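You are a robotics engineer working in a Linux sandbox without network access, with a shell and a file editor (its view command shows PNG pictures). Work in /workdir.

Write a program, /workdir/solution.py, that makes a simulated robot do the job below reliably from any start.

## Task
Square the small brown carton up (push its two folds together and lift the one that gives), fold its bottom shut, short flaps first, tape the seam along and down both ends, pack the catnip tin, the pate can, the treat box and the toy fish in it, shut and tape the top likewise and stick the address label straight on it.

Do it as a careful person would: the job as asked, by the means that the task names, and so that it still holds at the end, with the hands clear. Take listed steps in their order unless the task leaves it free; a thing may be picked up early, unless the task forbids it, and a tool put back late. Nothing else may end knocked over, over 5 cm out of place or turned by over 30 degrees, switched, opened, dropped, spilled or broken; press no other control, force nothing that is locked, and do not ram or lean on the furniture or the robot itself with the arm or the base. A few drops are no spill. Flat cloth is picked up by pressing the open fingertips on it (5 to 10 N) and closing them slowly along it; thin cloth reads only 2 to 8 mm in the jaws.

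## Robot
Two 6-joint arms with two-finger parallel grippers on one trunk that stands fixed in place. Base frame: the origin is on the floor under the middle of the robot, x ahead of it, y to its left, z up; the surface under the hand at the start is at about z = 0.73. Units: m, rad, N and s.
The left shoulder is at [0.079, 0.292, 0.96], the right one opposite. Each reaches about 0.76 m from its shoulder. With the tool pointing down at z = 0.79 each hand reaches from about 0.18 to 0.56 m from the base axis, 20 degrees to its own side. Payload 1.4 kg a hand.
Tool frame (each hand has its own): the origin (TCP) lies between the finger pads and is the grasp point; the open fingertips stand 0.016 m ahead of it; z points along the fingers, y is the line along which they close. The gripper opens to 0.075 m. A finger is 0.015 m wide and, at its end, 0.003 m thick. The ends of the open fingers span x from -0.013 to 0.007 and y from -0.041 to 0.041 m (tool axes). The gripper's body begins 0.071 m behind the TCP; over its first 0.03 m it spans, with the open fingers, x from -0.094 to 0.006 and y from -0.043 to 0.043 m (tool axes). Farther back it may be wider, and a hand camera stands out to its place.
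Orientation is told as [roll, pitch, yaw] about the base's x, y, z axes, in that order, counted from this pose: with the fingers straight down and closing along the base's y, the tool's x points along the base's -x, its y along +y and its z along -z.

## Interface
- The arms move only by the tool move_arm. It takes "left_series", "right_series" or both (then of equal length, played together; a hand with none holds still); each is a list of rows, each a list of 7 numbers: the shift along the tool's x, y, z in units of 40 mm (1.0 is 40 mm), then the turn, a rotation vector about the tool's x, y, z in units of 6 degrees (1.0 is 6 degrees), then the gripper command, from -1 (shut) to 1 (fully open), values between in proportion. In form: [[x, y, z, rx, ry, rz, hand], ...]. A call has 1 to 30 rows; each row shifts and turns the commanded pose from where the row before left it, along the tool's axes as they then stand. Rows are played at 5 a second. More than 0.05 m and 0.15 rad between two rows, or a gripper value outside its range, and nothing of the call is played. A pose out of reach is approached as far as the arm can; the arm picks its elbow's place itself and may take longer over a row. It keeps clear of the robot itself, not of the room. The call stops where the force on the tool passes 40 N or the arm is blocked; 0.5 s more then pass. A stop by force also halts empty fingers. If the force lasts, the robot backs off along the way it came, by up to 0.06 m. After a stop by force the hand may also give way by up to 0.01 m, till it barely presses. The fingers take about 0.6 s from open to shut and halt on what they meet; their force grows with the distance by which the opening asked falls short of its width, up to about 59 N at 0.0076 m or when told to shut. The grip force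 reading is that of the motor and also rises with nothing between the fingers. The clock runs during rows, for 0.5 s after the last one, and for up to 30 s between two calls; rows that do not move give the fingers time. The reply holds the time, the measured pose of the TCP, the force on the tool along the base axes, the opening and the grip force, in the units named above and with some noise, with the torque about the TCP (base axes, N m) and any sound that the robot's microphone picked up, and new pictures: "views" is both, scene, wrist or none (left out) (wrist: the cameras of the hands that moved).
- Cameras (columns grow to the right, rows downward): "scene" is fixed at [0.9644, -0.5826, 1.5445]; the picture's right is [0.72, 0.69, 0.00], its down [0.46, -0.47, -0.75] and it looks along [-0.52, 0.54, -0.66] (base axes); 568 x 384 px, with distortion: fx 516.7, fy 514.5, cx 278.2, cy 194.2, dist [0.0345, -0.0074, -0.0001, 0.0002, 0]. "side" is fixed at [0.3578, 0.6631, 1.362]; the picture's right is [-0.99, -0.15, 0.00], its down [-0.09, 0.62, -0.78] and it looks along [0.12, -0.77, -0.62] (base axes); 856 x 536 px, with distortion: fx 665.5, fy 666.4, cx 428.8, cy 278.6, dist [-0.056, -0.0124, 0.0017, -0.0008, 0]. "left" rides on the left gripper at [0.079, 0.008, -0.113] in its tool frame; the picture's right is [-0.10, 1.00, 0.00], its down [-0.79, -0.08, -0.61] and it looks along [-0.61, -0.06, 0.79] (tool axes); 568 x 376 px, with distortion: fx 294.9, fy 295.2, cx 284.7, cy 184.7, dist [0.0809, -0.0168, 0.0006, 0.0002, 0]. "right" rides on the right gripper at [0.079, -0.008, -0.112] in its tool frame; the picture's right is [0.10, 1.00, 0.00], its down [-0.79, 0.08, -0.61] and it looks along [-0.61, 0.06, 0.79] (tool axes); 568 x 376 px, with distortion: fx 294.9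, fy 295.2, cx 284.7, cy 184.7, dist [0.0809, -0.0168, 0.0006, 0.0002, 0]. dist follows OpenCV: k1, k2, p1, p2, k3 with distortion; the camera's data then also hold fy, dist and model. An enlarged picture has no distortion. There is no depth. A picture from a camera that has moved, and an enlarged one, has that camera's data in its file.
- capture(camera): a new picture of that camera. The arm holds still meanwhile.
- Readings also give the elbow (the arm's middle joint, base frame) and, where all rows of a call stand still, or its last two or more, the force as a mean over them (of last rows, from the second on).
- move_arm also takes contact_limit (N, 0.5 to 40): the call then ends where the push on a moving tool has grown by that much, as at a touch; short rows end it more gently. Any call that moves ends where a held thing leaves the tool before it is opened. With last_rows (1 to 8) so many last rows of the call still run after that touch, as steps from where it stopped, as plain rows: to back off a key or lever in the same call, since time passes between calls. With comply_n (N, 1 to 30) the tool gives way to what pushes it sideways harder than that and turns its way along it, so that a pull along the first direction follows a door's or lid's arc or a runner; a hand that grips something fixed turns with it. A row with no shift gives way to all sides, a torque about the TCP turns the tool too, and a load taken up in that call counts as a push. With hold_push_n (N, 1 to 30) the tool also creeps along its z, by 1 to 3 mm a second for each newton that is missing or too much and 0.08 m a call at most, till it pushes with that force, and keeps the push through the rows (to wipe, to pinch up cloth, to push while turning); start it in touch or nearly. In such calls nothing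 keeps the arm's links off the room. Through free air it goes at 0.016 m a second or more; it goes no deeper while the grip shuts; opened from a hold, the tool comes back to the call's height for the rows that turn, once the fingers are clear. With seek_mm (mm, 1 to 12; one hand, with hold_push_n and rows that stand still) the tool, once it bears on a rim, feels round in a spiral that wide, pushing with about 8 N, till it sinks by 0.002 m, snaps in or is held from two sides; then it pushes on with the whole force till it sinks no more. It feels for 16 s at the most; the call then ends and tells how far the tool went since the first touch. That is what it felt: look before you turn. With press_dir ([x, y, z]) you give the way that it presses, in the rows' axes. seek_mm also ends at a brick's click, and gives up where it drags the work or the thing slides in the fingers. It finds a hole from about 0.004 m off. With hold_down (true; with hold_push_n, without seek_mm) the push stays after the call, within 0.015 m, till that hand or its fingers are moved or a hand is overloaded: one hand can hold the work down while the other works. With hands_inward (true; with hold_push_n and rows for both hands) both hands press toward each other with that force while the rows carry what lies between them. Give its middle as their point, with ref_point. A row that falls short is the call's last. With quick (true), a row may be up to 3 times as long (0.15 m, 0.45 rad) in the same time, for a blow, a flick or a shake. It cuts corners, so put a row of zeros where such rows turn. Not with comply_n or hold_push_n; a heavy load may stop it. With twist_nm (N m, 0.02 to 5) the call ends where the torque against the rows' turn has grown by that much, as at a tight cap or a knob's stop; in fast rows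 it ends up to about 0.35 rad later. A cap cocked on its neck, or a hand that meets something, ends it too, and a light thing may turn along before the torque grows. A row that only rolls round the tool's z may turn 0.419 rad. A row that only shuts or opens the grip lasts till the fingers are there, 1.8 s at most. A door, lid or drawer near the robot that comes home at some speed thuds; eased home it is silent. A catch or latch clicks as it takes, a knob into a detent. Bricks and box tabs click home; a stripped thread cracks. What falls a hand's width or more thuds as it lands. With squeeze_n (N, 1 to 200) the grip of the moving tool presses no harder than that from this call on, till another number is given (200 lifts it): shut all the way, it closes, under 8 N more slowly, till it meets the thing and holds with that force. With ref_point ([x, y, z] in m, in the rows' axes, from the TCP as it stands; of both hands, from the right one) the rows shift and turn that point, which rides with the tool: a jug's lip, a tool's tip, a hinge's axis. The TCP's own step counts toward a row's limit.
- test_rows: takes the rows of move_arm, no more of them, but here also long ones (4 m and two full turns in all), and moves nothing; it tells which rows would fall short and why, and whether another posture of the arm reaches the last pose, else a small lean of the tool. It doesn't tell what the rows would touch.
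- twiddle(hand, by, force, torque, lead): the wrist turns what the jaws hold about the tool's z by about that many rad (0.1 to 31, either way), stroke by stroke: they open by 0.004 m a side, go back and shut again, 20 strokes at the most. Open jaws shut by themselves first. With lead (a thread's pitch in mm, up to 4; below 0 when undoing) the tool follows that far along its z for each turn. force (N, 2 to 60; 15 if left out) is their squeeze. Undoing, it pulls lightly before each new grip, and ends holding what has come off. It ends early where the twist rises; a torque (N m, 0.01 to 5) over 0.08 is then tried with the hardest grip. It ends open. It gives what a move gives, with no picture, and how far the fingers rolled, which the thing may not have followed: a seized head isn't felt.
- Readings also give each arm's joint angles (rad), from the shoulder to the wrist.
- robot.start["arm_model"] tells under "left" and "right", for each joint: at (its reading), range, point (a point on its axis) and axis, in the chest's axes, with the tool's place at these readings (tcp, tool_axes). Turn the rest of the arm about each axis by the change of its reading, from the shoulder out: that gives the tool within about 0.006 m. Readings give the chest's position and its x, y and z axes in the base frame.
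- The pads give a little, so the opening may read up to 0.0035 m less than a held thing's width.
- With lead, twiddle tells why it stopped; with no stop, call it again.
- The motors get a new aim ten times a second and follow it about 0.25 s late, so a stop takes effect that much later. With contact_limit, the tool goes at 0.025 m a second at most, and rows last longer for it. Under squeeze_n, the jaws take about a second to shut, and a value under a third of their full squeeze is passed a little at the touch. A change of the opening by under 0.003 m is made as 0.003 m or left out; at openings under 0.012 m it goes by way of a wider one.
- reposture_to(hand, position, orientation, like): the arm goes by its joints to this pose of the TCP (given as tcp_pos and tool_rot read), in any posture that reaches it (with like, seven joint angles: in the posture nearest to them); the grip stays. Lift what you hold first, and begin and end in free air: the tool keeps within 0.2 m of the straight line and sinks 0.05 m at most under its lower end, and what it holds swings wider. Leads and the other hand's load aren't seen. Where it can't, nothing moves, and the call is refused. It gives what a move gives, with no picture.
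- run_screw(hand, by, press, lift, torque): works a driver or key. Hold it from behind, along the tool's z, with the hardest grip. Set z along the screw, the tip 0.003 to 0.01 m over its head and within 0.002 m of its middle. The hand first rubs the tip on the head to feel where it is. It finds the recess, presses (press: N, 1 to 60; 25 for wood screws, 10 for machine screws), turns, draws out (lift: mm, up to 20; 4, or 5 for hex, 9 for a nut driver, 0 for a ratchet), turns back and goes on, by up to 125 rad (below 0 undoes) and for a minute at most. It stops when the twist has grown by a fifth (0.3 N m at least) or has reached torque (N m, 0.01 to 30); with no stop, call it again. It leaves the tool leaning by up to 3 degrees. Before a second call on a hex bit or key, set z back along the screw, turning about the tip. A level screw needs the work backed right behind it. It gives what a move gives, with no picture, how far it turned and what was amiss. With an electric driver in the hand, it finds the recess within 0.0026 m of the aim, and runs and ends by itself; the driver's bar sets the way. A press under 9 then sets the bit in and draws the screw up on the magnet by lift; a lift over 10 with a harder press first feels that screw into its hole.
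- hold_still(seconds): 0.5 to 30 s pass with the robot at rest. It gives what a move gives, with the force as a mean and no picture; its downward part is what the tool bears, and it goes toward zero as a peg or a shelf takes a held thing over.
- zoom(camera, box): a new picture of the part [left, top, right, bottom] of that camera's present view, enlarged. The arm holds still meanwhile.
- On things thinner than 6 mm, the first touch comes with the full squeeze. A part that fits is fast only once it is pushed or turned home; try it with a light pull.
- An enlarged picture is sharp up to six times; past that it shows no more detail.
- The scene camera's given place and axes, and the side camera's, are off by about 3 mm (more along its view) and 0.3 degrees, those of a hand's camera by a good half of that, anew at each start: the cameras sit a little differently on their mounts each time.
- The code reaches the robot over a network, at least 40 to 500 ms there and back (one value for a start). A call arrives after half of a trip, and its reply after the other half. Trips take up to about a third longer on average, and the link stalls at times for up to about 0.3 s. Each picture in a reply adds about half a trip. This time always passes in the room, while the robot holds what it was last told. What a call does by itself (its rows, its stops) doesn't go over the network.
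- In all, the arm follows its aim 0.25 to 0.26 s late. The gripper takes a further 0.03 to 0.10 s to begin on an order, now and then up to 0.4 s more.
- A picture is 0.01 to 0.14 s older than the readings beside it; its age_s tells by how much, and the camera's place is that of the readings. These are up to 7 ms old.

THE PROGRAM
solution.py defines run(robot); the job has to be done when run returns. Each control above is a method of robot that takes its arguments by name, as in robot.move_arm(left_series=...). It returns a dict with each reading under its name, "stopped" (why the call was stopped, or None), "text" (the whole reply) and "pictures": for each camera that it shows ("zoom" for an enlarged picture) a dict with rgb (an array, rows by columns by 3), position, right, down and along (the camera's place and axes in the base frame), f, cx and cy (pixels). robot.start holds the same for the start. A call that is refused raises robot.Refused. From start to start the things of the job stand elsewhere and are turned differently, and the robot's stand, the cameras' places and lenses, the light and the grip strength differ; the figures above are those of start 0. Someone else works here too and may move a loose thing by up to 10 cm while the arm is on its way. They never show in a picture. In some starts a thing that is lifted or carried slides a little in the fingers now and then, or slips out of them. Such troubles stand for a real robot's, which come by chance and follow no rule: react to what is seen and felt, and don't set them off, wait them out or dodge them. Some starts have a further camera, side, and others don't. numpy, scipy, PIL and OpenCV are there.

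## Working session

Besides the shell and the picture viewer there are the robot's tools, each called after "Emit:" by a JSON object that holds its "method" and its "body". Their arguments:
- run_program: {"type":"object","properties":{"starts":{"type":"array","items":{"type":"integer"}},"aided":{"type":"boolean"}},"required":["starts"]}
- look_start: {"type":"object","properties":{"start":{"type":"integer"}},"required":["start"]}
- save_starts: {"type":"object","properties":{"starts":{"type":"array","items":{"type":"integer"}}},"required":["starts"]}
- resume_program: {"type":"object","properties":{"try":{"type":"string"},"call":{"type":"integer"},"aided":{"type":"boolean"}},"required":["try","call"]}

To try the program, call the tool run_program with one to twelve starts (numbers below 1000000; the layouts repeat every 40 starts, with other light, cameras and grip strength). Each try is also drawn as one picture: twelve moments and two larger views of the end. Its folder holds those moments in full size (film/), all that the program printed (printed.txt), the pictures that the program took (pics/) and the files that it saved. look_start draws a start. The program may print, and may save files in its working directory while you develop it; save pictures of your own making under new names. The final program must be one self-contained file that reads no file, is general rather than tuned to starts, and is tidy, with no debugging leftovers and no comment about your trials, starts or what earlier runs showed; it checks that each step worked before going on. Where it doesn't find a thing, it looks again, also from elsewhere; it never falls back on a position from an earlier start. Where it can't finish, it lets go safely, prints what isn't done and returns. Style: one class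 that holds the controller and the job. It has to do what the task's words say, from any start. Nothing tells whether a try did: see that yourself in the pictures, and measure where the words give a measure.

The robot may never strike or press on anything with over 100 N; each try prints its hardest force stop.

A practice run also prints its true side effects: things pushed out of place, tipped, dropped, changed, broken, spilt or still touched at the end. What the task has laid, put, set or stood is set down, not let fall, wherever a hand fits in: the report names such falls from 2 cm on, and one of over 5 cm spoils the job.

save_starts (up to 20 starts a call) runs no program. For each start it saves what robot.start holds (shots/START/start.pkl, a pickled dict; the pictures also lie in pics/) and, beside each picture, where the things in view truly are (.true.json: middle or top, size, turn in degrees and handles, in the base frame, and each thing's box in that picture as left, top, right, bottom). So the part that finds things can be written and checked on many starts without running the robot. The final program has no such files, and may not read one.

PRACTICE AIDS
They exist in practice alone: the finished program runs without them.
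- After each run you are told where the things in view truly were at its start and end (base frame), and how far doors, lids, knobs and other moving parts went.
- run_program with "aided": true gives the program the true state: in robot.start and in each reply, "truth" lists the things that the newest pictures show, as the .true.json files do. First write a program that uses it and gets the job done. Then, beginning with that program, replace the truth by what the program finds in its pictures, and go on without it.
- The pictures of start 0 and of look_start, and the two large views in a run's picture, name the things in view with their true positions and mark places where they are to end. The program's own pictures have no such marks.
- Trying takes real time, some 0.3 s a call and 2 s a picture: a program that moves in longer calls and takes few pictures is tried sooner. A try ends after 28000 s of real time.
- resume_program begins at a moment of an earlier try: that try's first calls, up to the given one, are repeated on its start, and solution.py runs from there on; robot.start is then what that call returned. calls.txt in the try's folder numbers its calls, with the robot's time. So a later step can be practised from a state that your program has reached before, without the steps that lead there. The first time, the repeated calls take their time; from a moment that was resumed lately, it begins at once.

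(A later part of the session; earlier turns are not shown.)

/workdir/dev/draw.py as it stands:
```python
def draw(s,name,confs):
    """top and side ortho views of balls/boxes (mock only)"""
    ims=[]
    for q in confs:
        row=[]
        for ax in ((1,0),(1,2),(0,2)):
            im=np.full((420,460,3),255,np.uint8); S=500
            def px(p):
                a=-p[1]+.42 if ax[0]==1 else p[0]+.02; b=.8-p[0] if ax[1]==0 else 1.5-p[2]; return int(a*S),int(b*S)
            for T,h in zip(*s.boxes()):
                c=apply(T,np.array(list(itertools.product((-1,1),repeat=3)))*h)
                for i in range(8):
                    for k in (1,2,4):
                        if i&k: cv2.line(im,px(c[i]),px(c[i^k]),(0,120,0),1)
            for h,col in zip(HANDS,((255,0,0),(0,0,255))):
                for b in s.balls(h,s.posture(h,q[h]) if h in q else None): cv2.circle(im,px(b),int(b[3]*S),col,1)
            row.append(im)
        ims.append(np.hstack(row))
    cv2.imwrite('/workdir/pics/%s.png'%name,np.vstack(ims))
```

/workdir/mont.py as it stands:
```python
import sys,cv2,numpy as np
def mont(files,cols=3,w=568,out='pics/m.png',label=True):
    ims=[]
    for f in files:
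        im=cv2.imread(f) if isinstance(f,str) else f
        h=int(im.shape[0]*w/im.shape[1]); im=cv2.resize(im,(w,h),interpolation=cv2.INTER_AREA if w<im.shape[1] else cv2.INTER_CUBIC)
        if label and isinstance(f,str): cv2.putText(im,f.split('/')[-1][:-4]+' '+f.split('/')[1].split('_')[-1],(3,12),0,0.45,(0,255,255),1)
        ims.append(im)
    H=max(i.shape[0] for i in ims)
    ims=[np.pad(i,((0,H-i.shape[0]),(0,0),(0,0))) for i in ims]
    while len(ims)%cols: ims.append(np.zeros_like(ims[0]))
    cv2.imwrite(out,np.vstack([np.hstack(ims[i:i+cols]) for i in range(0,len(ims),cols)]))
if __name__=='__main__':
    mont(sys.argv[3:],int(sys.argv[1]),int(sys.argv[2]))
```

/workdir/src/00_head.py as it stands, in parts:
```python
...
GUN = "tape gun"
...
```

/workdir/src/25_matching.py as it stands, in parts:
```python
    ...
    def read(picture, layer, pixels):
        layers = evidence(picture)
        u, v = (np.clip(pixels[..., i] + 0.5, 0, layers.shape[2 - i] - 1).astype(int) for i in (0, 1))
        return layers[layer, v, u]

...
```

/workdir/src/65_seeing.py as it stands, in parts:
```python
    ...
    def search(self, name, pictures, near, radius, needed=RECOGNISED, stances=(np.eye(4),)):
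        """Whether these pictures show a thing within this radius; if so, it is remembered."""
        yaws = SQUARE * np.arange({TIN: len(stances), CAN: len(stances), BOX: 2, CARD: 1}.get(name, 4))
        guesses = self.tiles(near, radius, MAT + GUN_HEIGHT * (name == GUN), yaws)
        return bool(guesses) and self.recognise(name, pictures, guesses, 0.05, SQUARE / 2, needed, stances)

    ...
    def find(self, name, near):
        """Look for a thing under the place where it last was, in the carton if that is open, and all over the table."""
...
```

View /workdir/pics/n.png

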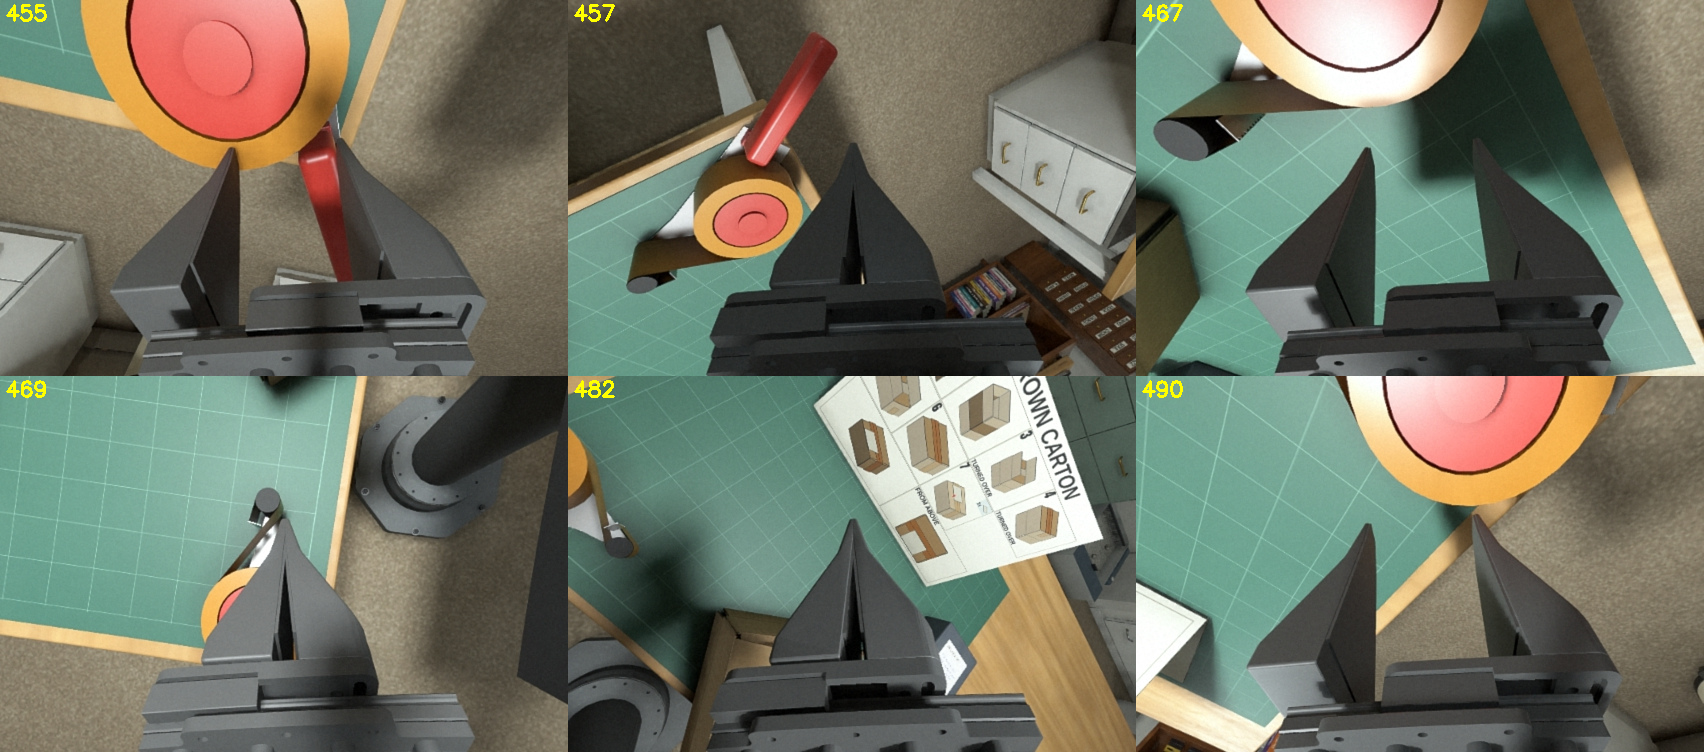

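```bash
cd /workdir
cat > w/n2.py <<'E'
import glob,re,collections
S=[];T=[]
for f in sorted(glob.glob('runs/0[5-7]*_start*/notes.txt')):
    L=open(f).read().split('\n'); last=None
    for i,l in enumerate(L):
        m=re.search(r'see carton \S+ \[\s*(\S+)\s+(\S+)\s+(\S+)\s*\] yaw (\S+) up (\S+) shear \S+ \[(.*)\]',l)
        if m: last=([float(x) for x in m.groups()[:4]],[float(x) for x in m.group(6).split()])
        if 'pick shift' in l and last and min(last[1][0],last[1][2])>35:
            nxt=next((x for x in L[i+1:] if 'see carton' in x or 'TROUBLE' in x),'')
            S.append((f[5:-10],last[0],last[1][::2],l.split('shift')[1],nxt.split(']',1)[1][:70] if nxt else ''))
        if 'pick tape' in l and last:
            seg=[]
            for x in L[i+1:]:
                if 'see carton' in x: break
                seg.append(x)
            T.append((round(last[0][3]),last[0][:3],l.split('tape')[1][:26],f[5:-10],sum('meet the other' in x for x in seg),[x.split('TROUBLE')[1][:25] for x in seg if 'TROUBLE' in x]))
for s in S: print(*s)
print(len(T), sorted(collections.Counter(t[0] for t in T).items()))
for t in sorted(T):
    if t[4] or t[0]>30 or t[0]<14: print(*t)
E
python3 w/n2.py; grep -n "_PLACE" src/00_head.py; grep -n "def stances_of" -B8 -A10 src/*; cat src/85_label*
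```

```text
067_start17 [0.386, 0.041, 0.859, -7.0] [54.0, 41.0]  1 [1, 0, 'left', 4, -1]  see carton 0.74 [0.398 0.066 0.859] yaw 23 up 1 shear 90 [ 46. 100.  
067_start4 [0.438, 0.014, 0.859, 36.0] [53.0, 46.0]  0.83 [1, 0, 'left', 4, 1]  see carton 0.67 [0.407 0.022 0.859] yaw 29 up 1 shear 90 [49. 96. 41.
067_start4 [0.424, -0.013, 0.859, 42.0] [54.0, 46.0]  0.85 [1, 0, 'left', 4, 1]  see carton 0.69 [0.408 0.03  0.859] yaw 30 up 1 shear 90 [50. 97. 42.
067_start4 [0.405, 0.017, 0.859, 11.0] [54.0, 36.0]  1 [1, 0, 'left', 4, -1]  see carton 0.72 [0.39  0.054 0.859] yaw 31 up 1 shear 90 [49. 97. 45.
069_start28 [0.369, 0.008, 0.785, 77.0] [50.0, 53.0]  1 [1, 0.3, 'left', 4, -1]  see carton 0.7 [0.378 0.061 0.785] yaw 30 up 1 shear 90 [ 44. 102.  5
069_start28 [0.38, 0.008, 0.785, 84.0] [49.0, 49.0]  0.7 [1, 0.3, 'left', 4, -1]  see carton 0.7 [0.38  0.058 0.785] yaw 34 up 1 shear 90 [ 46. 102.  5
069_start28 [0.4, 0.043, 0.785, 57.0] [54.0, 54.0]  1 [1, 0, 'left', 4, -1]  see carton 0.72 [0.42  0.17  0.785] yaw 24 up 1 shear 90 [ 54. 104.  
069_start28 [0.42, 0.17, 0.785, 24.0] [54.0, 55.0]  1 [1, 0, 'left', 4, -1]  see carton 0.71 [0.426 0.159 0.785] yaw 24 up 1 shear 90 [ 54. 104.  
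069_start28 [0.426, 0.159, 0.785, 24.0] [54.0, 56.0]  1 [1, 0, 'left', 4, -1]  see carton 0.72 [0.43  0.151 0.785] yaw 24 up 1 shear 90 [ 55. 105.  
069_start79 [0.418, 0.023, 0.784, 58.0] [48.0, 54.0]  1 [1, 0, 'left', 4, 1]  see carton 0.76 [ 0.394 -0.01   0.784] yaw 32 up 1 shear 90 [ 48. 104
069_start79 [0.394, -0.01, 0.784, 32.0] [48.0, 55.0]  1 [1, 0, 'left', 4, 1]  see carton 0.75 [ 0.393 -0.011  0.784] yaw 31 up 1 shear 90 [ 48. 104
069_start79 [0.393, -0.011, 0.784, 31.0] [48.0, 55.0]  1 [1, 0, 'left', 4, 1]  see carton 0.75 [ 0.397 -0.015  0.784] yaw 29 up 1 shear 90 [ 48. 104
069_start79 [0.397, -0.015, 0.784, 29.0] [48.0, 55.0]  1 [1, 0, 'left', 4, 1]  see carton 0.75 [ 0.399 -0.016  0.784] yaw 30 up 1 shear 90 [ 48. 104
069_start79 [0.399, -0.015, 0.784, 30.0] [48.0, 55.0]  1 [1, 0, 'left', 4, 1]  see carton 0.72 [ 0.354 -0.052  0.784] yaw 31 up 1 shear 90 [ 48. 104
070_start151 [0.394, 0.056, 0.859, 35.0] [47.0, 47.0]  1 [1, 0, 'left', 4, -1]  see carton 0.72 [0.39  0.099 0.859] yaw 23 up 1 shear 90 [47. 93. 44.
070_start44 [0.418, 0.001, 0.859, 28.0] [53.0, 54.0]  0.8 [1, 0, 'left', 4, 1]  TROUBLE the flap is not between the fingers require < pinch < shift_c
070_start44 [0.44, -0.029, 0.859, 30.0] [53.0, 54.0]  0.85 [1, 0, 'left', 4, 1]  see carton 0.73 [0.398 0.041 0.859] yaw 28 up 1 shear 90 [53. 96. 54.
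071_start146 [0.443, 0.169, 0.784, 34.0] [49.0, 53.0]  1 [1, 0, 'left', 4, -1]  see carton 0.74 [0.429 0.095 0.784] yaw 31 up 1 shear 90 [48. 97. 53.
077_start101 [0.447, 0.061, 0.859, 6.0] [54.0, 47.0]  1 [1, 0, 'left', 4, -1]  TROUBLE the flap is not between the fingers require < pinch < shift_c
077_start101 [0.456, 0.018, 0.859, 5.0] [54.0, 48.0]  1 [1, 0, 'left', 4, -1]  TROUBLE the flap is not between the fingers require < pinch < shift_c
077_start101 [0.464, -0.032, 0.859, 6.0] [55.0, 48.0]  1 [1, 0, 'left', 4, -1]  TROUBLE the flap is not between the fingers require < pinch < shift_c
077_start101 [0.477, -0.092, 0.859, 7.0] [54.0, 48.0]  1 [1, 0, 'left', 4, -1]  see carton 0.73 [0.385 0.042 0.859] yaw 38 up 1 shear 90 [55. 96. 48.
207 [(18, 2), (19, 1), (21, 4), (22, 9), (23, 35), (24, 54), (25, 54), (26, 14), (27, 4), (28, 1), (29, 4), (30, 4), (31, 4), (32, 5), (33, 10), (34, 1), (38, 1)]
31 [0.378, 0.065, 0.784]  0.33 [0.06, 0, 1.22, 0.95 071_start191 0 []
31 [0.39, 0.054, 0.859]  1 [0.06, 0, 1.22, 0.95] [ 067_start4 0 [' the roller is stuck requ']
31 [0.414, 0.017, 0.859]  0.65 [0.06, 0, 1.22, 0.95 070_start44 0 [' one long flap lies on th']
31 [0.429, 0.095, 0.784]  0.83 [0.06, 0, 1.1, 0.95] 071_start146 0 []
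32 [0.395, 0.071, 0.784]  0.76 [0.06, 0, 1.22, 0.95 073_start175 0 []
32 [0.399, 0.048, 0.784]  1 [0.06, 0, 1.22, 0.95] [ 069_start38 0 []
32 [0.402, 0.043, 0.859]  0.79 [0.06, 0, 1.22, 0.95 071_start84 0 []
32 [0.41, 0.027, 0.859]  0.64 [0.06, 0, 1.22, 0.95 070_start44 0 [' one long flap lies on th']
32 [0.426, 0.106, 0.784]  0.82 [0.06, 0, 1.1, 0.95] 064_start26 0 []
33 [0.377, 0.05, 0.784]  1 [0.06, 0, 1.22, 0.95] [ 067_start95 0 []
33 [0.378, 0.046, 0.784]  0.69 [0.06, 0, 1.22, 0.95 071_start84 0 []
33 [0.38, 0.066, 0.784]  0.48 [0.06, 0, 1.22, 0.95 067_start111 0 []
33 [0.382, 0.065, 0.784]  0.56 [0.06, 0, 1.22, 0.95 070_start151 0 [' one long flap lies on th']
33 [0.398, 0.043, 0.784]  1 [0.06, 0, 1.22, 0.95] [ 071_start97 0 []
33 [0.398, 0.044, 0.784]  1 [0.06, 0, 1.22, 0.95] [ 070_start57 0 []
33 [0.399, 0.048, 0.784]  1 [0.06, 0, 1.22, 0.95] [ 075_start78 1 []
33 [0.399, 0.068, 0.784]  1 [0.06, 0, 1.22, 0.95] [ 070_start135 0 []
33 [0.408, 0.038, 0.859]  0.61 [0.06, 0, 1.22, 0.95 070_start44 0 [' one long flap lies on th']
33 [0.443, 0.168, 0.784]  0.32 [0.06, 0, 0.96, 0.95 071_start146 0 [' the right arm has no roo']
34 [0.38, 0.058, 0.785]  1 [0.06, 0, 1.22, 0.95] [ 069_start28 0 [' the tape does not stick ']
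38 [0.385, 0.042, 0.859]  0.54 [0.04, 0, 1.22, 0.95 077_start101 3 [' a move did not finish: o']
74:SQUARING_PLACE = (0.44, 0.03), (-1.57, -1.37, -1.77, -2.0)
75:CREASING_PLACE = (0.4, 0.0), (1.57, 1.37, 1.77)
76:TAPING_PLACE = (0.4, 0.05), (0.4, 0.55, 0.28)
77:PACKING_PLACE = (0.41, -0.02), (-0.9, -0.75, -1.05, -0.55)
src/10_geometry.py-89-    R = rot(yaw * Z) @ rot(lean * X) @ rot(-tilt * Y) @ rot(np.pi * X)
src/10_geometry.py-90-    return pose((0.005 * (name == FISH), 0, max(SIZE[name][2] - 0.014, 0.011)), R) @ pose((0.002, 0, -0.008))
src/10_geometry.py-91-
src/10_geometry.py-92-
src/10_geometry.py-93-def grasp_yaws(name):
src/10_geometry.py-94-    return np.arange(0, 2 * np.pi, np.pi / 9 if name in ROUND else np.pi)
src/10_geometry.py-95-
src/10_geometry.py-96-
src/10_geometry.py:97:def stances_of(name):
src/10_geometry.py-98-    """The poses in which a thing may have come to rest over a point of the table: flat, on edge or on end."""
src/10_geometry.py-99-    if name not in (TIN, CAN, BOX):
src/10_geometry.py-100-        return [np.eye(4)]
src/10_geometry.py-101-    length, width, height = SIZE[name]
src/10_geometry.py-102-    return [np.eye(4)] + [pose((0, height / 2, tall / 2), rot(SQUARE * X) @ rot(turn * Z))
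src/10_geometry.py-103-                          for tall, turn in {width: 0, length: SQUARE}.items()]
src/10_geometry.py-104-
src/10_geometry.py-105-
src/10_geometry.py-106-def is_on_edge(T):
src/10_geometry.py-107-    return bool(T[2, 2] < 0.5)

    # ------------------------------------------------------------ the label

    def laying_plan(self, hand, skew, flip, least=-np.inf):
        """How easily a hand lays the label on a long flap; its pitch, the place, and how the other hand presses."""
        boxes, helper, styles = self.boxes(LABEL, *SIZE), OTHER[hand], {}
        seam = self.things[CARTON] @ SEAM
        places = [seam @ level(0, side * LABEL_ASIDE, 0, yaw) for side in (-1, 1) for yaw in (0, np.pi)]
        self.opening = {h: 0.0 for h in HANDS}

        def rate(floor, pitch, index):
            floor, laid = max(least, floor), places[index] @ label_grasp(skew, pitch, flip)
            drawn = shifted(laid, 0.015 * Z - LABEL_DRAW * places[index][:3, 0])
            ease = self.ease(hand, [*hovering(shifted(laid, 0.015 * Z)), drawn], boxes, least=floor)
            if ease <= floor:
                return ease
            arms = [self.balls(hand, self.posture(hand, T)) for T in (laid, shifted(laid, 0.018 * Z), drawn)]
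            rating, styles[pitch, index] = self.best(
                lambda low, *p: self.ease(helper, dabs(places[index], LABEL_HOLDS[::2], *p)[::3], boxes, arms,
                                          max(floor, low)),
                (0.3, 0.5, 0.7, 0.9), np.arange(0, 6.2, 0.3), (0, 0.8, -0.8, 1.6, -1.6), enough=0.7)
            return min(ease, rating)

        ease, (pitch, index) = self.best(rate, (0.45, 0.6), range(4), enough=0.55)
        return ease, pitch, inverse(self.things[CARTON]) @ places[index], styles.get((pitch, index))

    def take_label(self):
        """Pinch the end of the label that overhangs the feeder, and lift it off."""
        if not self.label_waits():
            self.find(FEEDER, self.things[FEEDER][:3, 3])
        label, boxes = self.things[LABEL], self.boxes(LABEL)

        def plan(pitch, skew, flip):
            T = shifted(label @ label_grasp(skew, pitch, flip), -0.003 * Z)
            return [shifted(T, -0.04 * heading(yaw_of(label) + skew)), T, shifted(T, 0.09 * Z)]

        def rate(least, pitch, skew, flip, hand):
            self.opening[hand] = 0.05
            ease = self.ease(hand, plan(pitch, skew, flip), boxes, least=least)
            return ease if ease <= least else min(ease, self.laying_plan(hand, skew, flip, least)[0])

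        ease, (*picks, hand) = self.best(rate, (0.15, 0.3, 0.45, 0.6), (0, 0.3, -0.3, 0.6, -0.6, 0.9, -0.9), (1, -1),
                                         (RIGHT, LEFT), enough=0.5)
        self.note("pick", "label", round(ease, 2), picks, hand)  #dev
        if ease < 0.45 and self.things[CARTON][1, 3] < 0.11:
            self.slide_carton(shifted(self.things[CARTON], (0.14 - self.things[CARTON][1, 3]) * Y))
            raise RuntimeError("the carton stands in the way of the label")
        require(ease > 0, "no arm can take the label")
        self.label_hold = hand, *picks[1:], *self.laying_plan(hand, *picks[1:])[1:]
        self.opening[hand] = 0.05
        before, on, above = plan(*picks)
        self.reach(hand, before, 0.003)
        self.move(0.03, **{hand: on})
        require(norm(self.lag(hand)) < 0.012, "the fingers do not get round the label")
        self.settle(hand, within=0.003, tries=2)
        self.snap("take", label[:3, 3], .25); self.err("take", hand)  #dev
        self.grip(**{hand: 0.0})
        self.carried[hand] = LABEL, label_grasp(picks[1], 0, picks[2])
        del self.solids[LABEL]
        self.move(0.05, **{hand: above})

    def lay_label(self):
        """Lay the label down from its far end, and hold it there while the finger is drawn from under it."""
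        if not self.carried:
            self.see_carton()
            self.take_label()
        self.see_carton()
        hand, skew, flip, pitch, place, style = self.label_hold
        helper, place = OTHER[hand], self.things[CARTON] @ place
        laid = place @ label_grasp(skew, pitch, flip)
        arc = [shifted(laid, 0.1 * place[:3, :3] @ vec(1 - np.cos(slope), 0, np.sin(slope)))
               for slope in np.linspace(pitch + 0.15, 0, 5)]
        self.note("pick", "lay", pitch, place[:3, 3], style)  #dev
        self.reach(hand, shifted(arc[0], 0.03 * Z), 0.0015)
        self.snap("hang", place[:3, 3], .3)  #dev
        self.move(0.04, **{hand: arc})
        self.snap("laid", place[:3, 3], .3); self.err("laid", hand)  #dev
        holding = dabs(place, LABEL_HOLDS, *style)
        self.reach(helper, shifted(holding[0], 0.03 * Z))
        self.move(0.05, **{helper: holding[:-1]})
        self.snap("held", place[:3, 3], .3); self.err("held", *HANDS)  #dev
        del self.carried[hand]
        self.opening[hand] = 0.014
        drawn = shifted(laid, 0.003 * Z - LABEL_DRAW * place[:3, 0])
        self.move(0.015, **{hand: [shifted(laid, 0.005 * Z), drawn, shifted(drawn, 0.012 * Z)]})
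        self.snap("out", place[:3, 3], .3); self.err("out", hand)  #dev
        self.move(0.06, **{helper: holding[-1]})
        self.things[LABEL], self.label_laid = place, True

    def smooth_label(self):
        """Press all of the label on."""
        place, boxes = self.things[LABEL], self.boxes(CARTON, LABEL, *SIZE)
        spots = list(itertools.product((-0.043, -0.015, 0.015, 0.043), (-0.022, 0.022)))
        self.opening = {h: 0.0 for h in HANDS}
        ease, (*style, hand) = self.best(
            lambda least, *p: self.ease(p[-1], dabs(place, spots, *p[:-1])[::3], boxes, least=least),
            (0.3, 0.5, 0.7), np.arange(0, 6.2, 0.4), (0,), HANDS, enough=0.7)
        require(ease > 0, "no arm can press the label on")
        way = dabs(place, spots, *style)
        self.reach(hand, shifted(way[0], 0.02 * Z))
        self.move(0.06, **{hand: way})
        self.label_pressed = True

    def stick_label(self):
        self.achieve(lambda: self.label_laid and (self.see_label() or not self.label_waits()), self.lay_label)
        self.achieve(lambda: self.label_pressed, self.smooth_label)
        require(self.see_label(), "the label has come off")
        askew = np.degrees(abs(wrap(yaw_of(self.things[LABEL]) - yaw_of(self.things[CARTON]), np.pi)))
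        require(askew < 8, f"the label is {askew:.0f} degrees askew")
```

```bash
cd /workdir; cp -r src dev/src_077; cat ed.py; grep -n "GUN_BALANCE\|ROLL\b" src/* | cut -c1-150; cat lib.py | head -50; cat build.py
```

```text
"""from ed import *: sub(file, old, new), cut(file, from_text, to_text, new)"""
import glob
def F(f): return f if '/' in f else glob.glob('/workdir/src/%s*.py'%f)[0]
def sub(f,a,b,all=False):
    f=F(f); s=open(f).read(); assert s.count(a)==1 or (all and a in s),(f,s.count(a),a); open(f,'w').write(s.replace(a,b))
def cut(f,a,b,new):
    f=F(f); s=open(f).read(); i=s.index(a); j=s.index(b,i+1) if b else len(s); open(f,'w').write(s[:i]+new+s[j:])
src/00_head.py:92:ROLL, ROLLER, ROLLER_RADIUS = np.array([0.13, 0.027, 0]), np.array([0.234, -0.033, 0]), 0.012
src/00_head.py:93:GUN_BALANCE, GUN_HEIGHT = np.array([0.108, 0.015, 0]), 0.029
src/00_head.py:112:    GUN: [((0.005, 0, 0), (0.065, 0.011, 0.015)), (ROLL, (0.053, 0.053, 0.029)),
src/50_control.py:34:            forces.append((WEIGHT[name] * Z, apply(inverse(grasp), GUN_BALANCE * (name == GUN))))
src/80_tape.py:11:            distance, angle = apart(self.things[GUN] @ pose(ROLL), T @ pose(ROLL))
src/80_tape.py:36:            return level(self.front + ahead, self.side - 0.065, MAT + GUN_HEIGHT, yaw) @ pose(-ROLL)
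import glob,pickle,os,sys
exec(''.join(open(f).read() for f in sorted(glob.glob('/workdir/src/*.py'))))
from mont import mont
np.set_printoptions(precision=3,suppress=True,linewidth=220)
Trouble=RuntimeError
def load(f): return pickle.load(open(f,'rb'))
def plane_view(p,origin,u,v,size,res,tick=0.01):
    """picture of the plane origin+a*u+b*v (a right, b up), with tick marks"""
    a=np.arange(size[0],size[1],res); b=np.arange(size[3],size[2],-res)
    P=vec(*origin)+a[None,:,None]*vec(*u)+b[:,None,None]*vec(*v); uv=project(p,P).astype(np.float32)
    im=cv2.remap(p['rgb'][:,:,::-1].copy(),uv[...,0],uv[...,1],cv2.INTER_CUBIC)
    if tick:
        for i in np.arange(np.ceil(size[0]/tick),size[1]/tick):
            for j in np.arange(np.ceil(size[2]/tick),size[3]/tick):
                c=(int(round((i*tick-size[0])/res)),int(round((size[3]-j*tick)/res))); cv2.circle(im,c,1 if (i%5 or j%5) else 3,(255,0,0),-1)
                if i%5==0 and j%5==0: cv2.putText(im,'%d,%d'%(round(i*tick*1000),round(j*tick*1000)),(c[0]+3,c[1]-3),0,.4,(255,255,255),1)
    return im
def loadpng(f):
    import json
    p=json.load(open(f[:-4]+'.json')); p['rgb']=cv2.imread(f)[:,:,::-1].copy(); p['pose']=stated_pose(p); return p
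def records(run,kind=None):
    """perception records of a run with their pictures"""
    d='/workdir/runs/'+run; F={h:sorted(glob.glob(d+'/pics/*_%s.png'%h),key=lambda f:int(f.split('/')[-1].split('_')[0])) for h in HANDS}
    D=[r for r in load(d+'/data.pkl') if kind is None or r['kind'] in kind.split()]
    for r in D:
        r['run']=run
        for p in r['pics']: p['rgb']=cv2.imread(d+'/w_%s_%d.jpg'%p['id'])[:,:,::-1].copy(); p['hidden']=cv2.imdecode(p['hidden'],0)>0
    return D
def drawn(p,sets,at=None,r=90,size=360):
    """crop round `at` with sets of faces drawn"""
    c=project(p,np.vstack([f[0] for f in sets[0]]).mean(0) if at is None else at); k=size/(2*r); M=np.array([[k,0,size/2-k*c[0]],[0,k,size/2-k*c[1]]])
    im=p['rgb'][:,:,::-1].copy(); im[p['hidden']]//=2; im=cv2.warpAffine(im,M,(size,size),flags=cv2.INTER_CUBIC)
    for faces,col in zip(sets,((255,0,255),(0,255,0),(255,255,0))):
        if not faces: continue
        P=probes(faces,.006)[0]
        for uv in project(p,P[~covered(p['pose'][:3,3],P,faces)]): cv2.circle(im,tuple(np.clip(M@np.r_[uv,1],-9,999).round().astype(int)),0,col,-1)
    return im
"""build.py [experiment.py [checkpoint.pkl]]: no argument builds the final program."""
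import sys,glob,base64,zlib,pickle
src=''.join(open(f).read() for f in sorted(glob.glob('/workdir/src/*.py')))
if len(sys.argv)==1:
    src=''.join(l for l in src.splitlines(True) if not l.rstrip().endswith('#dev'))
else:
    st=''
    if len(sys.argv)>2:
        b=open(sys.argv[2],'rb').read(); st=base64.b64encode(zlib.compress(b)).decode(); print('resume at call',pickle.loads(b)['calls'])
    src+=open('/workdir/dev/devlib.py').read()+open('/workdir/dev/draw.py').read()+open(sys.argv[1]).read()+'\nSTATE=%r\n'%st
open('/workdir/solution.py','w').write(src); compile(src,'solution.py','exec')
```

```bash
cd /workdir; cat dev/devlib.py | cut -c1-220 | sed -n '1,39p;56,140p'; ls dev | tr '\n' ' '; nproc
```

```text
import pickle, base64, zlib, traceback
np.set_printoptions(precision=3, suppress=True, linewidth=220)
import os; MOCK=os.getcwd().startswith('/tmp/mock')
PATIENCE=7; Trouble=RuntimeError; NOISE=float(os.environ.get("NOISE",0)); RNG=np.random.default_rng(int(os.environ.get("SEED",0))+sum(map(ord,os.getcwd())))
DATA=[]; QUIET=False
class Tap:
    """Counts calls, logs them, keeps the newest truth."""
    def __init__(s, robot): s.r=robot; s.start=robot.start; s.Refused=robot.Refused; s.n=0; s.truth={}; s.log=[]; s.owner=None; s.t=0; s.shots=dict.fromkeys(HANDS,0); s.cartons={}
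    def __getattr__(s, name):
        def f(**k):
            r=getattr(s.r,name)(**k); s.n+=1; s.t=r.get('time',s.t)
            if r.get('pictures'):
                for t in r.get('truth') or []: s.truth[t['name']]=dict(t,call=s.n)
                for h in HANDS: s.shots[h]+=h in r['pictures']
                C={t['name'].replace('small brown carton','').strip():t for t in r.get('truth') or []}
                if sum(k.endswith(('flap','wall')) for k in C)>=4: s.cartons,s.carton_call=C,s.n
            o=s.owner
            if 'time' in r: s.log.append(dict(n=s.n,r={a:b for a,b in r.items() if a not in('pictures','truth')},cmd=dict(o.command),goal=dict(o.goal),drift=dict(o.drift),moved=[h for h in HANDS if h+'_series' in k]))
            odd=[l for l in r.get('text','').split('\n') if not l.startswith(('time','stops so far','left_','right_','chest','left joints allow','right joints allow','heard: rip')) and 'of its own' not in l and l.strip()
            if odd and name!='capture': o.note('TEXT',' | '.join(odd)[:400])
            return r
        return f
class Dev(Packer):
    def __init__(s, robot):
        s.out=open('notes.txt','w'); tap=Tap(robot); tap.owner=s
        if STATE:
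            s.__dict__.update(pickle.loads(zlib.decompress(base64.b64decode(STATE)))); s.robot=tap; tap.n=s.calls; s.reply=s.reply if MOCK else robot.start
        else: Packer.__init__(s,tap)
    def note(s,*a):
        a=[[round(float(y),2) if isinstance(y,float) else y for y in x] if isinstance(x,(list,tuple)) else x for x in a]
        print('[%d %.0fs]'%(s.robot.n,s.robot.t),*[round(float(x),4) if isinstance(x,float) else x for x in a],file=s.out,flush=True)
        if MOCK and a and isinstance(a[0],str) and a[0] in('near','RANGE','pick','travel','TROUBLE'): print(' ',s.robot.n,*a)
    def mark(s,name):
        s.reply=s.robot.hold_still(seconds=0.5); s.calls=s.robot.n
        d={k:v for k,v in s.__dict__.items() if k not in('robot','out')}; d['pictures']=[]; d['lens']={h:{k:v for k,v in p.items() if k not in('rgb','layers')} for h,p in s.lens.items()}
        pickle.dump(d,open('ck_%s.pkl'%name,'wb'))
    def w(s,*p): return vec(*p)+s.off
        s.tell(name,len(cams))
    def tell(s,name,back=2):
        T={k:t for k,t in s.robot.truth.items() if t['call']>s.robot.n-back}; o=[]
        for k,t in sorted(T.items()):
            k=k.replace('small brown carton','').strip()
            if 'now' in t: o.append('%s=%.0f'%(''.join(x[0] for x in k.split()[:2]),t['now']))
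            elif k in getattr(s,'watch',('','red tape gun')) or k not in('','red tape gun','inside','catnip tin','pate can','treat box','toy fish','address label','label feeder'): o.append('%s%s y%s t%s'%(k,t.get('centre
        s.note('SNAP',name,' '.join(o))
    def jaws(s,h): return .05 if MOCK else Packer.jaws(s,h)
    def here(s,h): return s.aim(h) if MOCK else Packer.here(s,h)
    def troubled(s,c):
        s.note('TROUBLE',c,' < '.join(x.split()[-1] for x in re.findall(r'line \d+, in \w+',traceback.format_exc())[::-1])); s.snap('trouble',(.45,.05,.85),.8,('scene',))
        s.troubles=getattr(s,'troubles',0)+('not where it was' not in c and 'not in the hand' not in c)
        if s.troubles>=PATIENCE: raise KeyError('too much trouble')
    def send(s,tracks,*a,**o):
        W={}
        for h in tracks:
            q=min(tracks[h],key=joint_margin)
            if joint_margin(q)<0: s.note('RANGE',h,q.round(2))
        if MOCK and hasattr(s,'solids'):
            for i in range(len(next(iter(tracks.values())))):
                A={h:s.balls(h,tracks[h][i] if h in tracks else None) for h in HANDS}
                W['arms']=min(W.get('arms',1),gap_between(*A.values()))
                for h in tracks:
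                    for k,b in s.solids.items():
                        if k!='carton': W[h+' '+k]=min(W.get(h+' '+k,1),ball_gaps(A[h][12:HAND_BALLS] if k=='table' or k in GRIPPED or s.label_hold else A[h],stacked(b)).min())
            W={k:round(v*1000) for k,v in W.items() if v<.001}
            if W: s.note('near',W)
        return Packer.send(s,tracks,*a,**o)
    def keep(s,name,p): pickle.dump(p,open('p_%s.pkl'%name,'wb')); return p
    def err(s,name,*hands):
        for h in hands:
            A,B=s.here(h),s.aim(h); s.note(name,h,'tip',apply(A,TIP*Z),'err mm',((apply(A,TIP*Z)-apply(B,TIP*Z))*1000).round(1),'deg',np.degrees(rotvec(A[:3,:3]@B[:3,:3].T)).round(1),'F',s.reply[h+'_contact_force'],'open
def run(robot):
    s=Truthful(robot)
    try: experiment(s)
    except Exception:
        s.note('FAIL',' < '.join(re.findall(r'line \d+, in \w+',traceback.format_exc())[::-1]),traceback.format_exc().strip().split('\n')[-1]); s.err('end',*HANDS); s.snap('end',(.45,.05,.85),.8)
        if MOCK: print(traceback.format_exc()[-900:])
    s.note('END'); pickle.dump(s.robot.log,open('log.pkl','wb')); pickle.dump(DATA,open('data.pkl','wb'))
def truths(s,since,key=None):
    get=lambda:{k.replace('small brown carton','').strip():t for k,t in s.robot.truth.items() if t['call']>since}
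    if (key not in get()) if key else sum(k.endswith(('flap','wall')) for k in get())<4: s.robot.capture(camera='scene')
    return get()
def carton_truth(s,T):
    th=[t['now'] if k!='back wall' else 180-t['now'] for k,t in T.items() if k.endswith('wall')]; th=np.radians(th[0] if th else 90); c,n,t=np.cos(th),np.sin(th),.00175
    W=dict(front=vec(0,0,0),left=vec(.105-.075*c+t*n,.075*n+t*(1+c),0),right=vec(-.105-.075*c-t*n,.075*n+t*(1-c),0),back=vec(-.15*c,.15*n+2*t,0)); m=sum(W.values())/4; P=[];Q=[]
    for k,e in T.items():
        a=(k or 'front wall').split()
        if a[-1]=='wall': P.append(W[a[0]]-m); Q.append(e['centre'])
        if a[-1]=='flap': P.append(W[a[0]]-m+Z*(1 if a[1]=='top' else -1)*(.0507 if a[0] in('front','back') else .047)); Q.append(e['pivot'])
    P,Q=np.array(P),np.array(Q); R=Rotation.align_vectors(Q-Q.mean(0),P-P.mean(0))[0].as_matrix()
    K=pose(s.w(*(Q.mean(0)-R@P.mean(0))),R); A={k.replace('small brown carton ',''):t for k,t in s.robot.truth.items()}
    F=np.radians([[A.get('%s %s flap'%(a,e),{}).get('now',0) for a in ('front','left','back','right')] for e in ('top','bottom')])
    if s.end=='bottom': K,F=K@pose(R=rot(np.pi*Y)),F[::-1,[0,3,2,1]]
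    else: th=np.pi-th; F[1]=np.pi/2
    old=s.things.get(CARTON,pose(R=np.stack([-Y,Z,-X],1)))
    if (K[2,1]<0 if th<.3 else np.trace(K[:3,:2].T@old[:3,:2])<0): K,F=K@level(0,0,0,np.pi),np.roll(F,2,axis=1)
    return K,th,F
def thing_truth(s,name,t):
    yaw=np.radians(t['yaw'])
    if name==GUN: return level(*s.w(*t['handles'][0]),yaw)
    if name==FEEDER: return level(*s.w(*t['centre']),yaw+np.pi/2)@inverse(ON_FEEDER)
    old=yaw_of(s.things[name]) if name in s.things else 0
    return level(*s.w(*t['centre'][:2],t['foot_top_z'][0]),old if name in ROUND else yaw if name==FISH else old+wrap(yaw+np.pi/2-old,np.pi))
KEY={GUN:'red tape gun',FEEDER:LABEL}
class Truthful(Dev):
    """perception drives; in aided runs it is compared with the truth and overruled where it is far off"""
    def attempt(s,f,*a):
        n=s.robot.n
        if MOCK: return None
        if 'truth' not in s.robot.start: return f(s,*a) and None
        try: f(s,*a)
        except Trouble as e: s.note('BAD',str(e))
        return n
    def check(s,name,n):
        if n is None: return
        k=KEY.get(name,name); T=truths(s,n,k)
        if k not in T: return s.note('no truth',name)
        G=thing_truth(s,name,T[k]); P=s.things.get(name,np.eye(4)); d,a=apart(G,P); bad=d>.006 or a>.1
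        for r in DATA:
            if r['n']>n: r.setdefault('truth',{}).setdefault(name,G)
        if bad or d>.003 or a>.04: s.note('BAD' if bad else 'off',name,((P-G)[:3,3]*1000).round(),round(np.degrees(a),1),'tilt',T[k]['tilt'])
        if bad:
            s.remember(name,G)
a1.py a2.py a3.py a4.py a5.py a6.py a7.py a8.py a9.py cal.pkl cal2.pkl design.py devlib.py draw.py e1.py e10.py e11.py e12.py e13.py e14.py e15.py e16.py e17.py e18.py e19.py e1b.py e2.py e20.py e21.py e22.py e23.py e24.py e25.py e26.py e3.py e4.py e40.py e41.py e42.py e43.py e44.py e5.py e6.py e7.py e8.py e9.py f1.py final_072.py g1.py ov.py search1.py search2.py search3.py search4.py search5.py search6.py search7.py search8.py src_063 src_064 src_065 src_067 src_069 src_070 src_071 src_072 src_075 src_075b src_076_handover src_077 src_v1 steps.py t1.py t2.py 2
```

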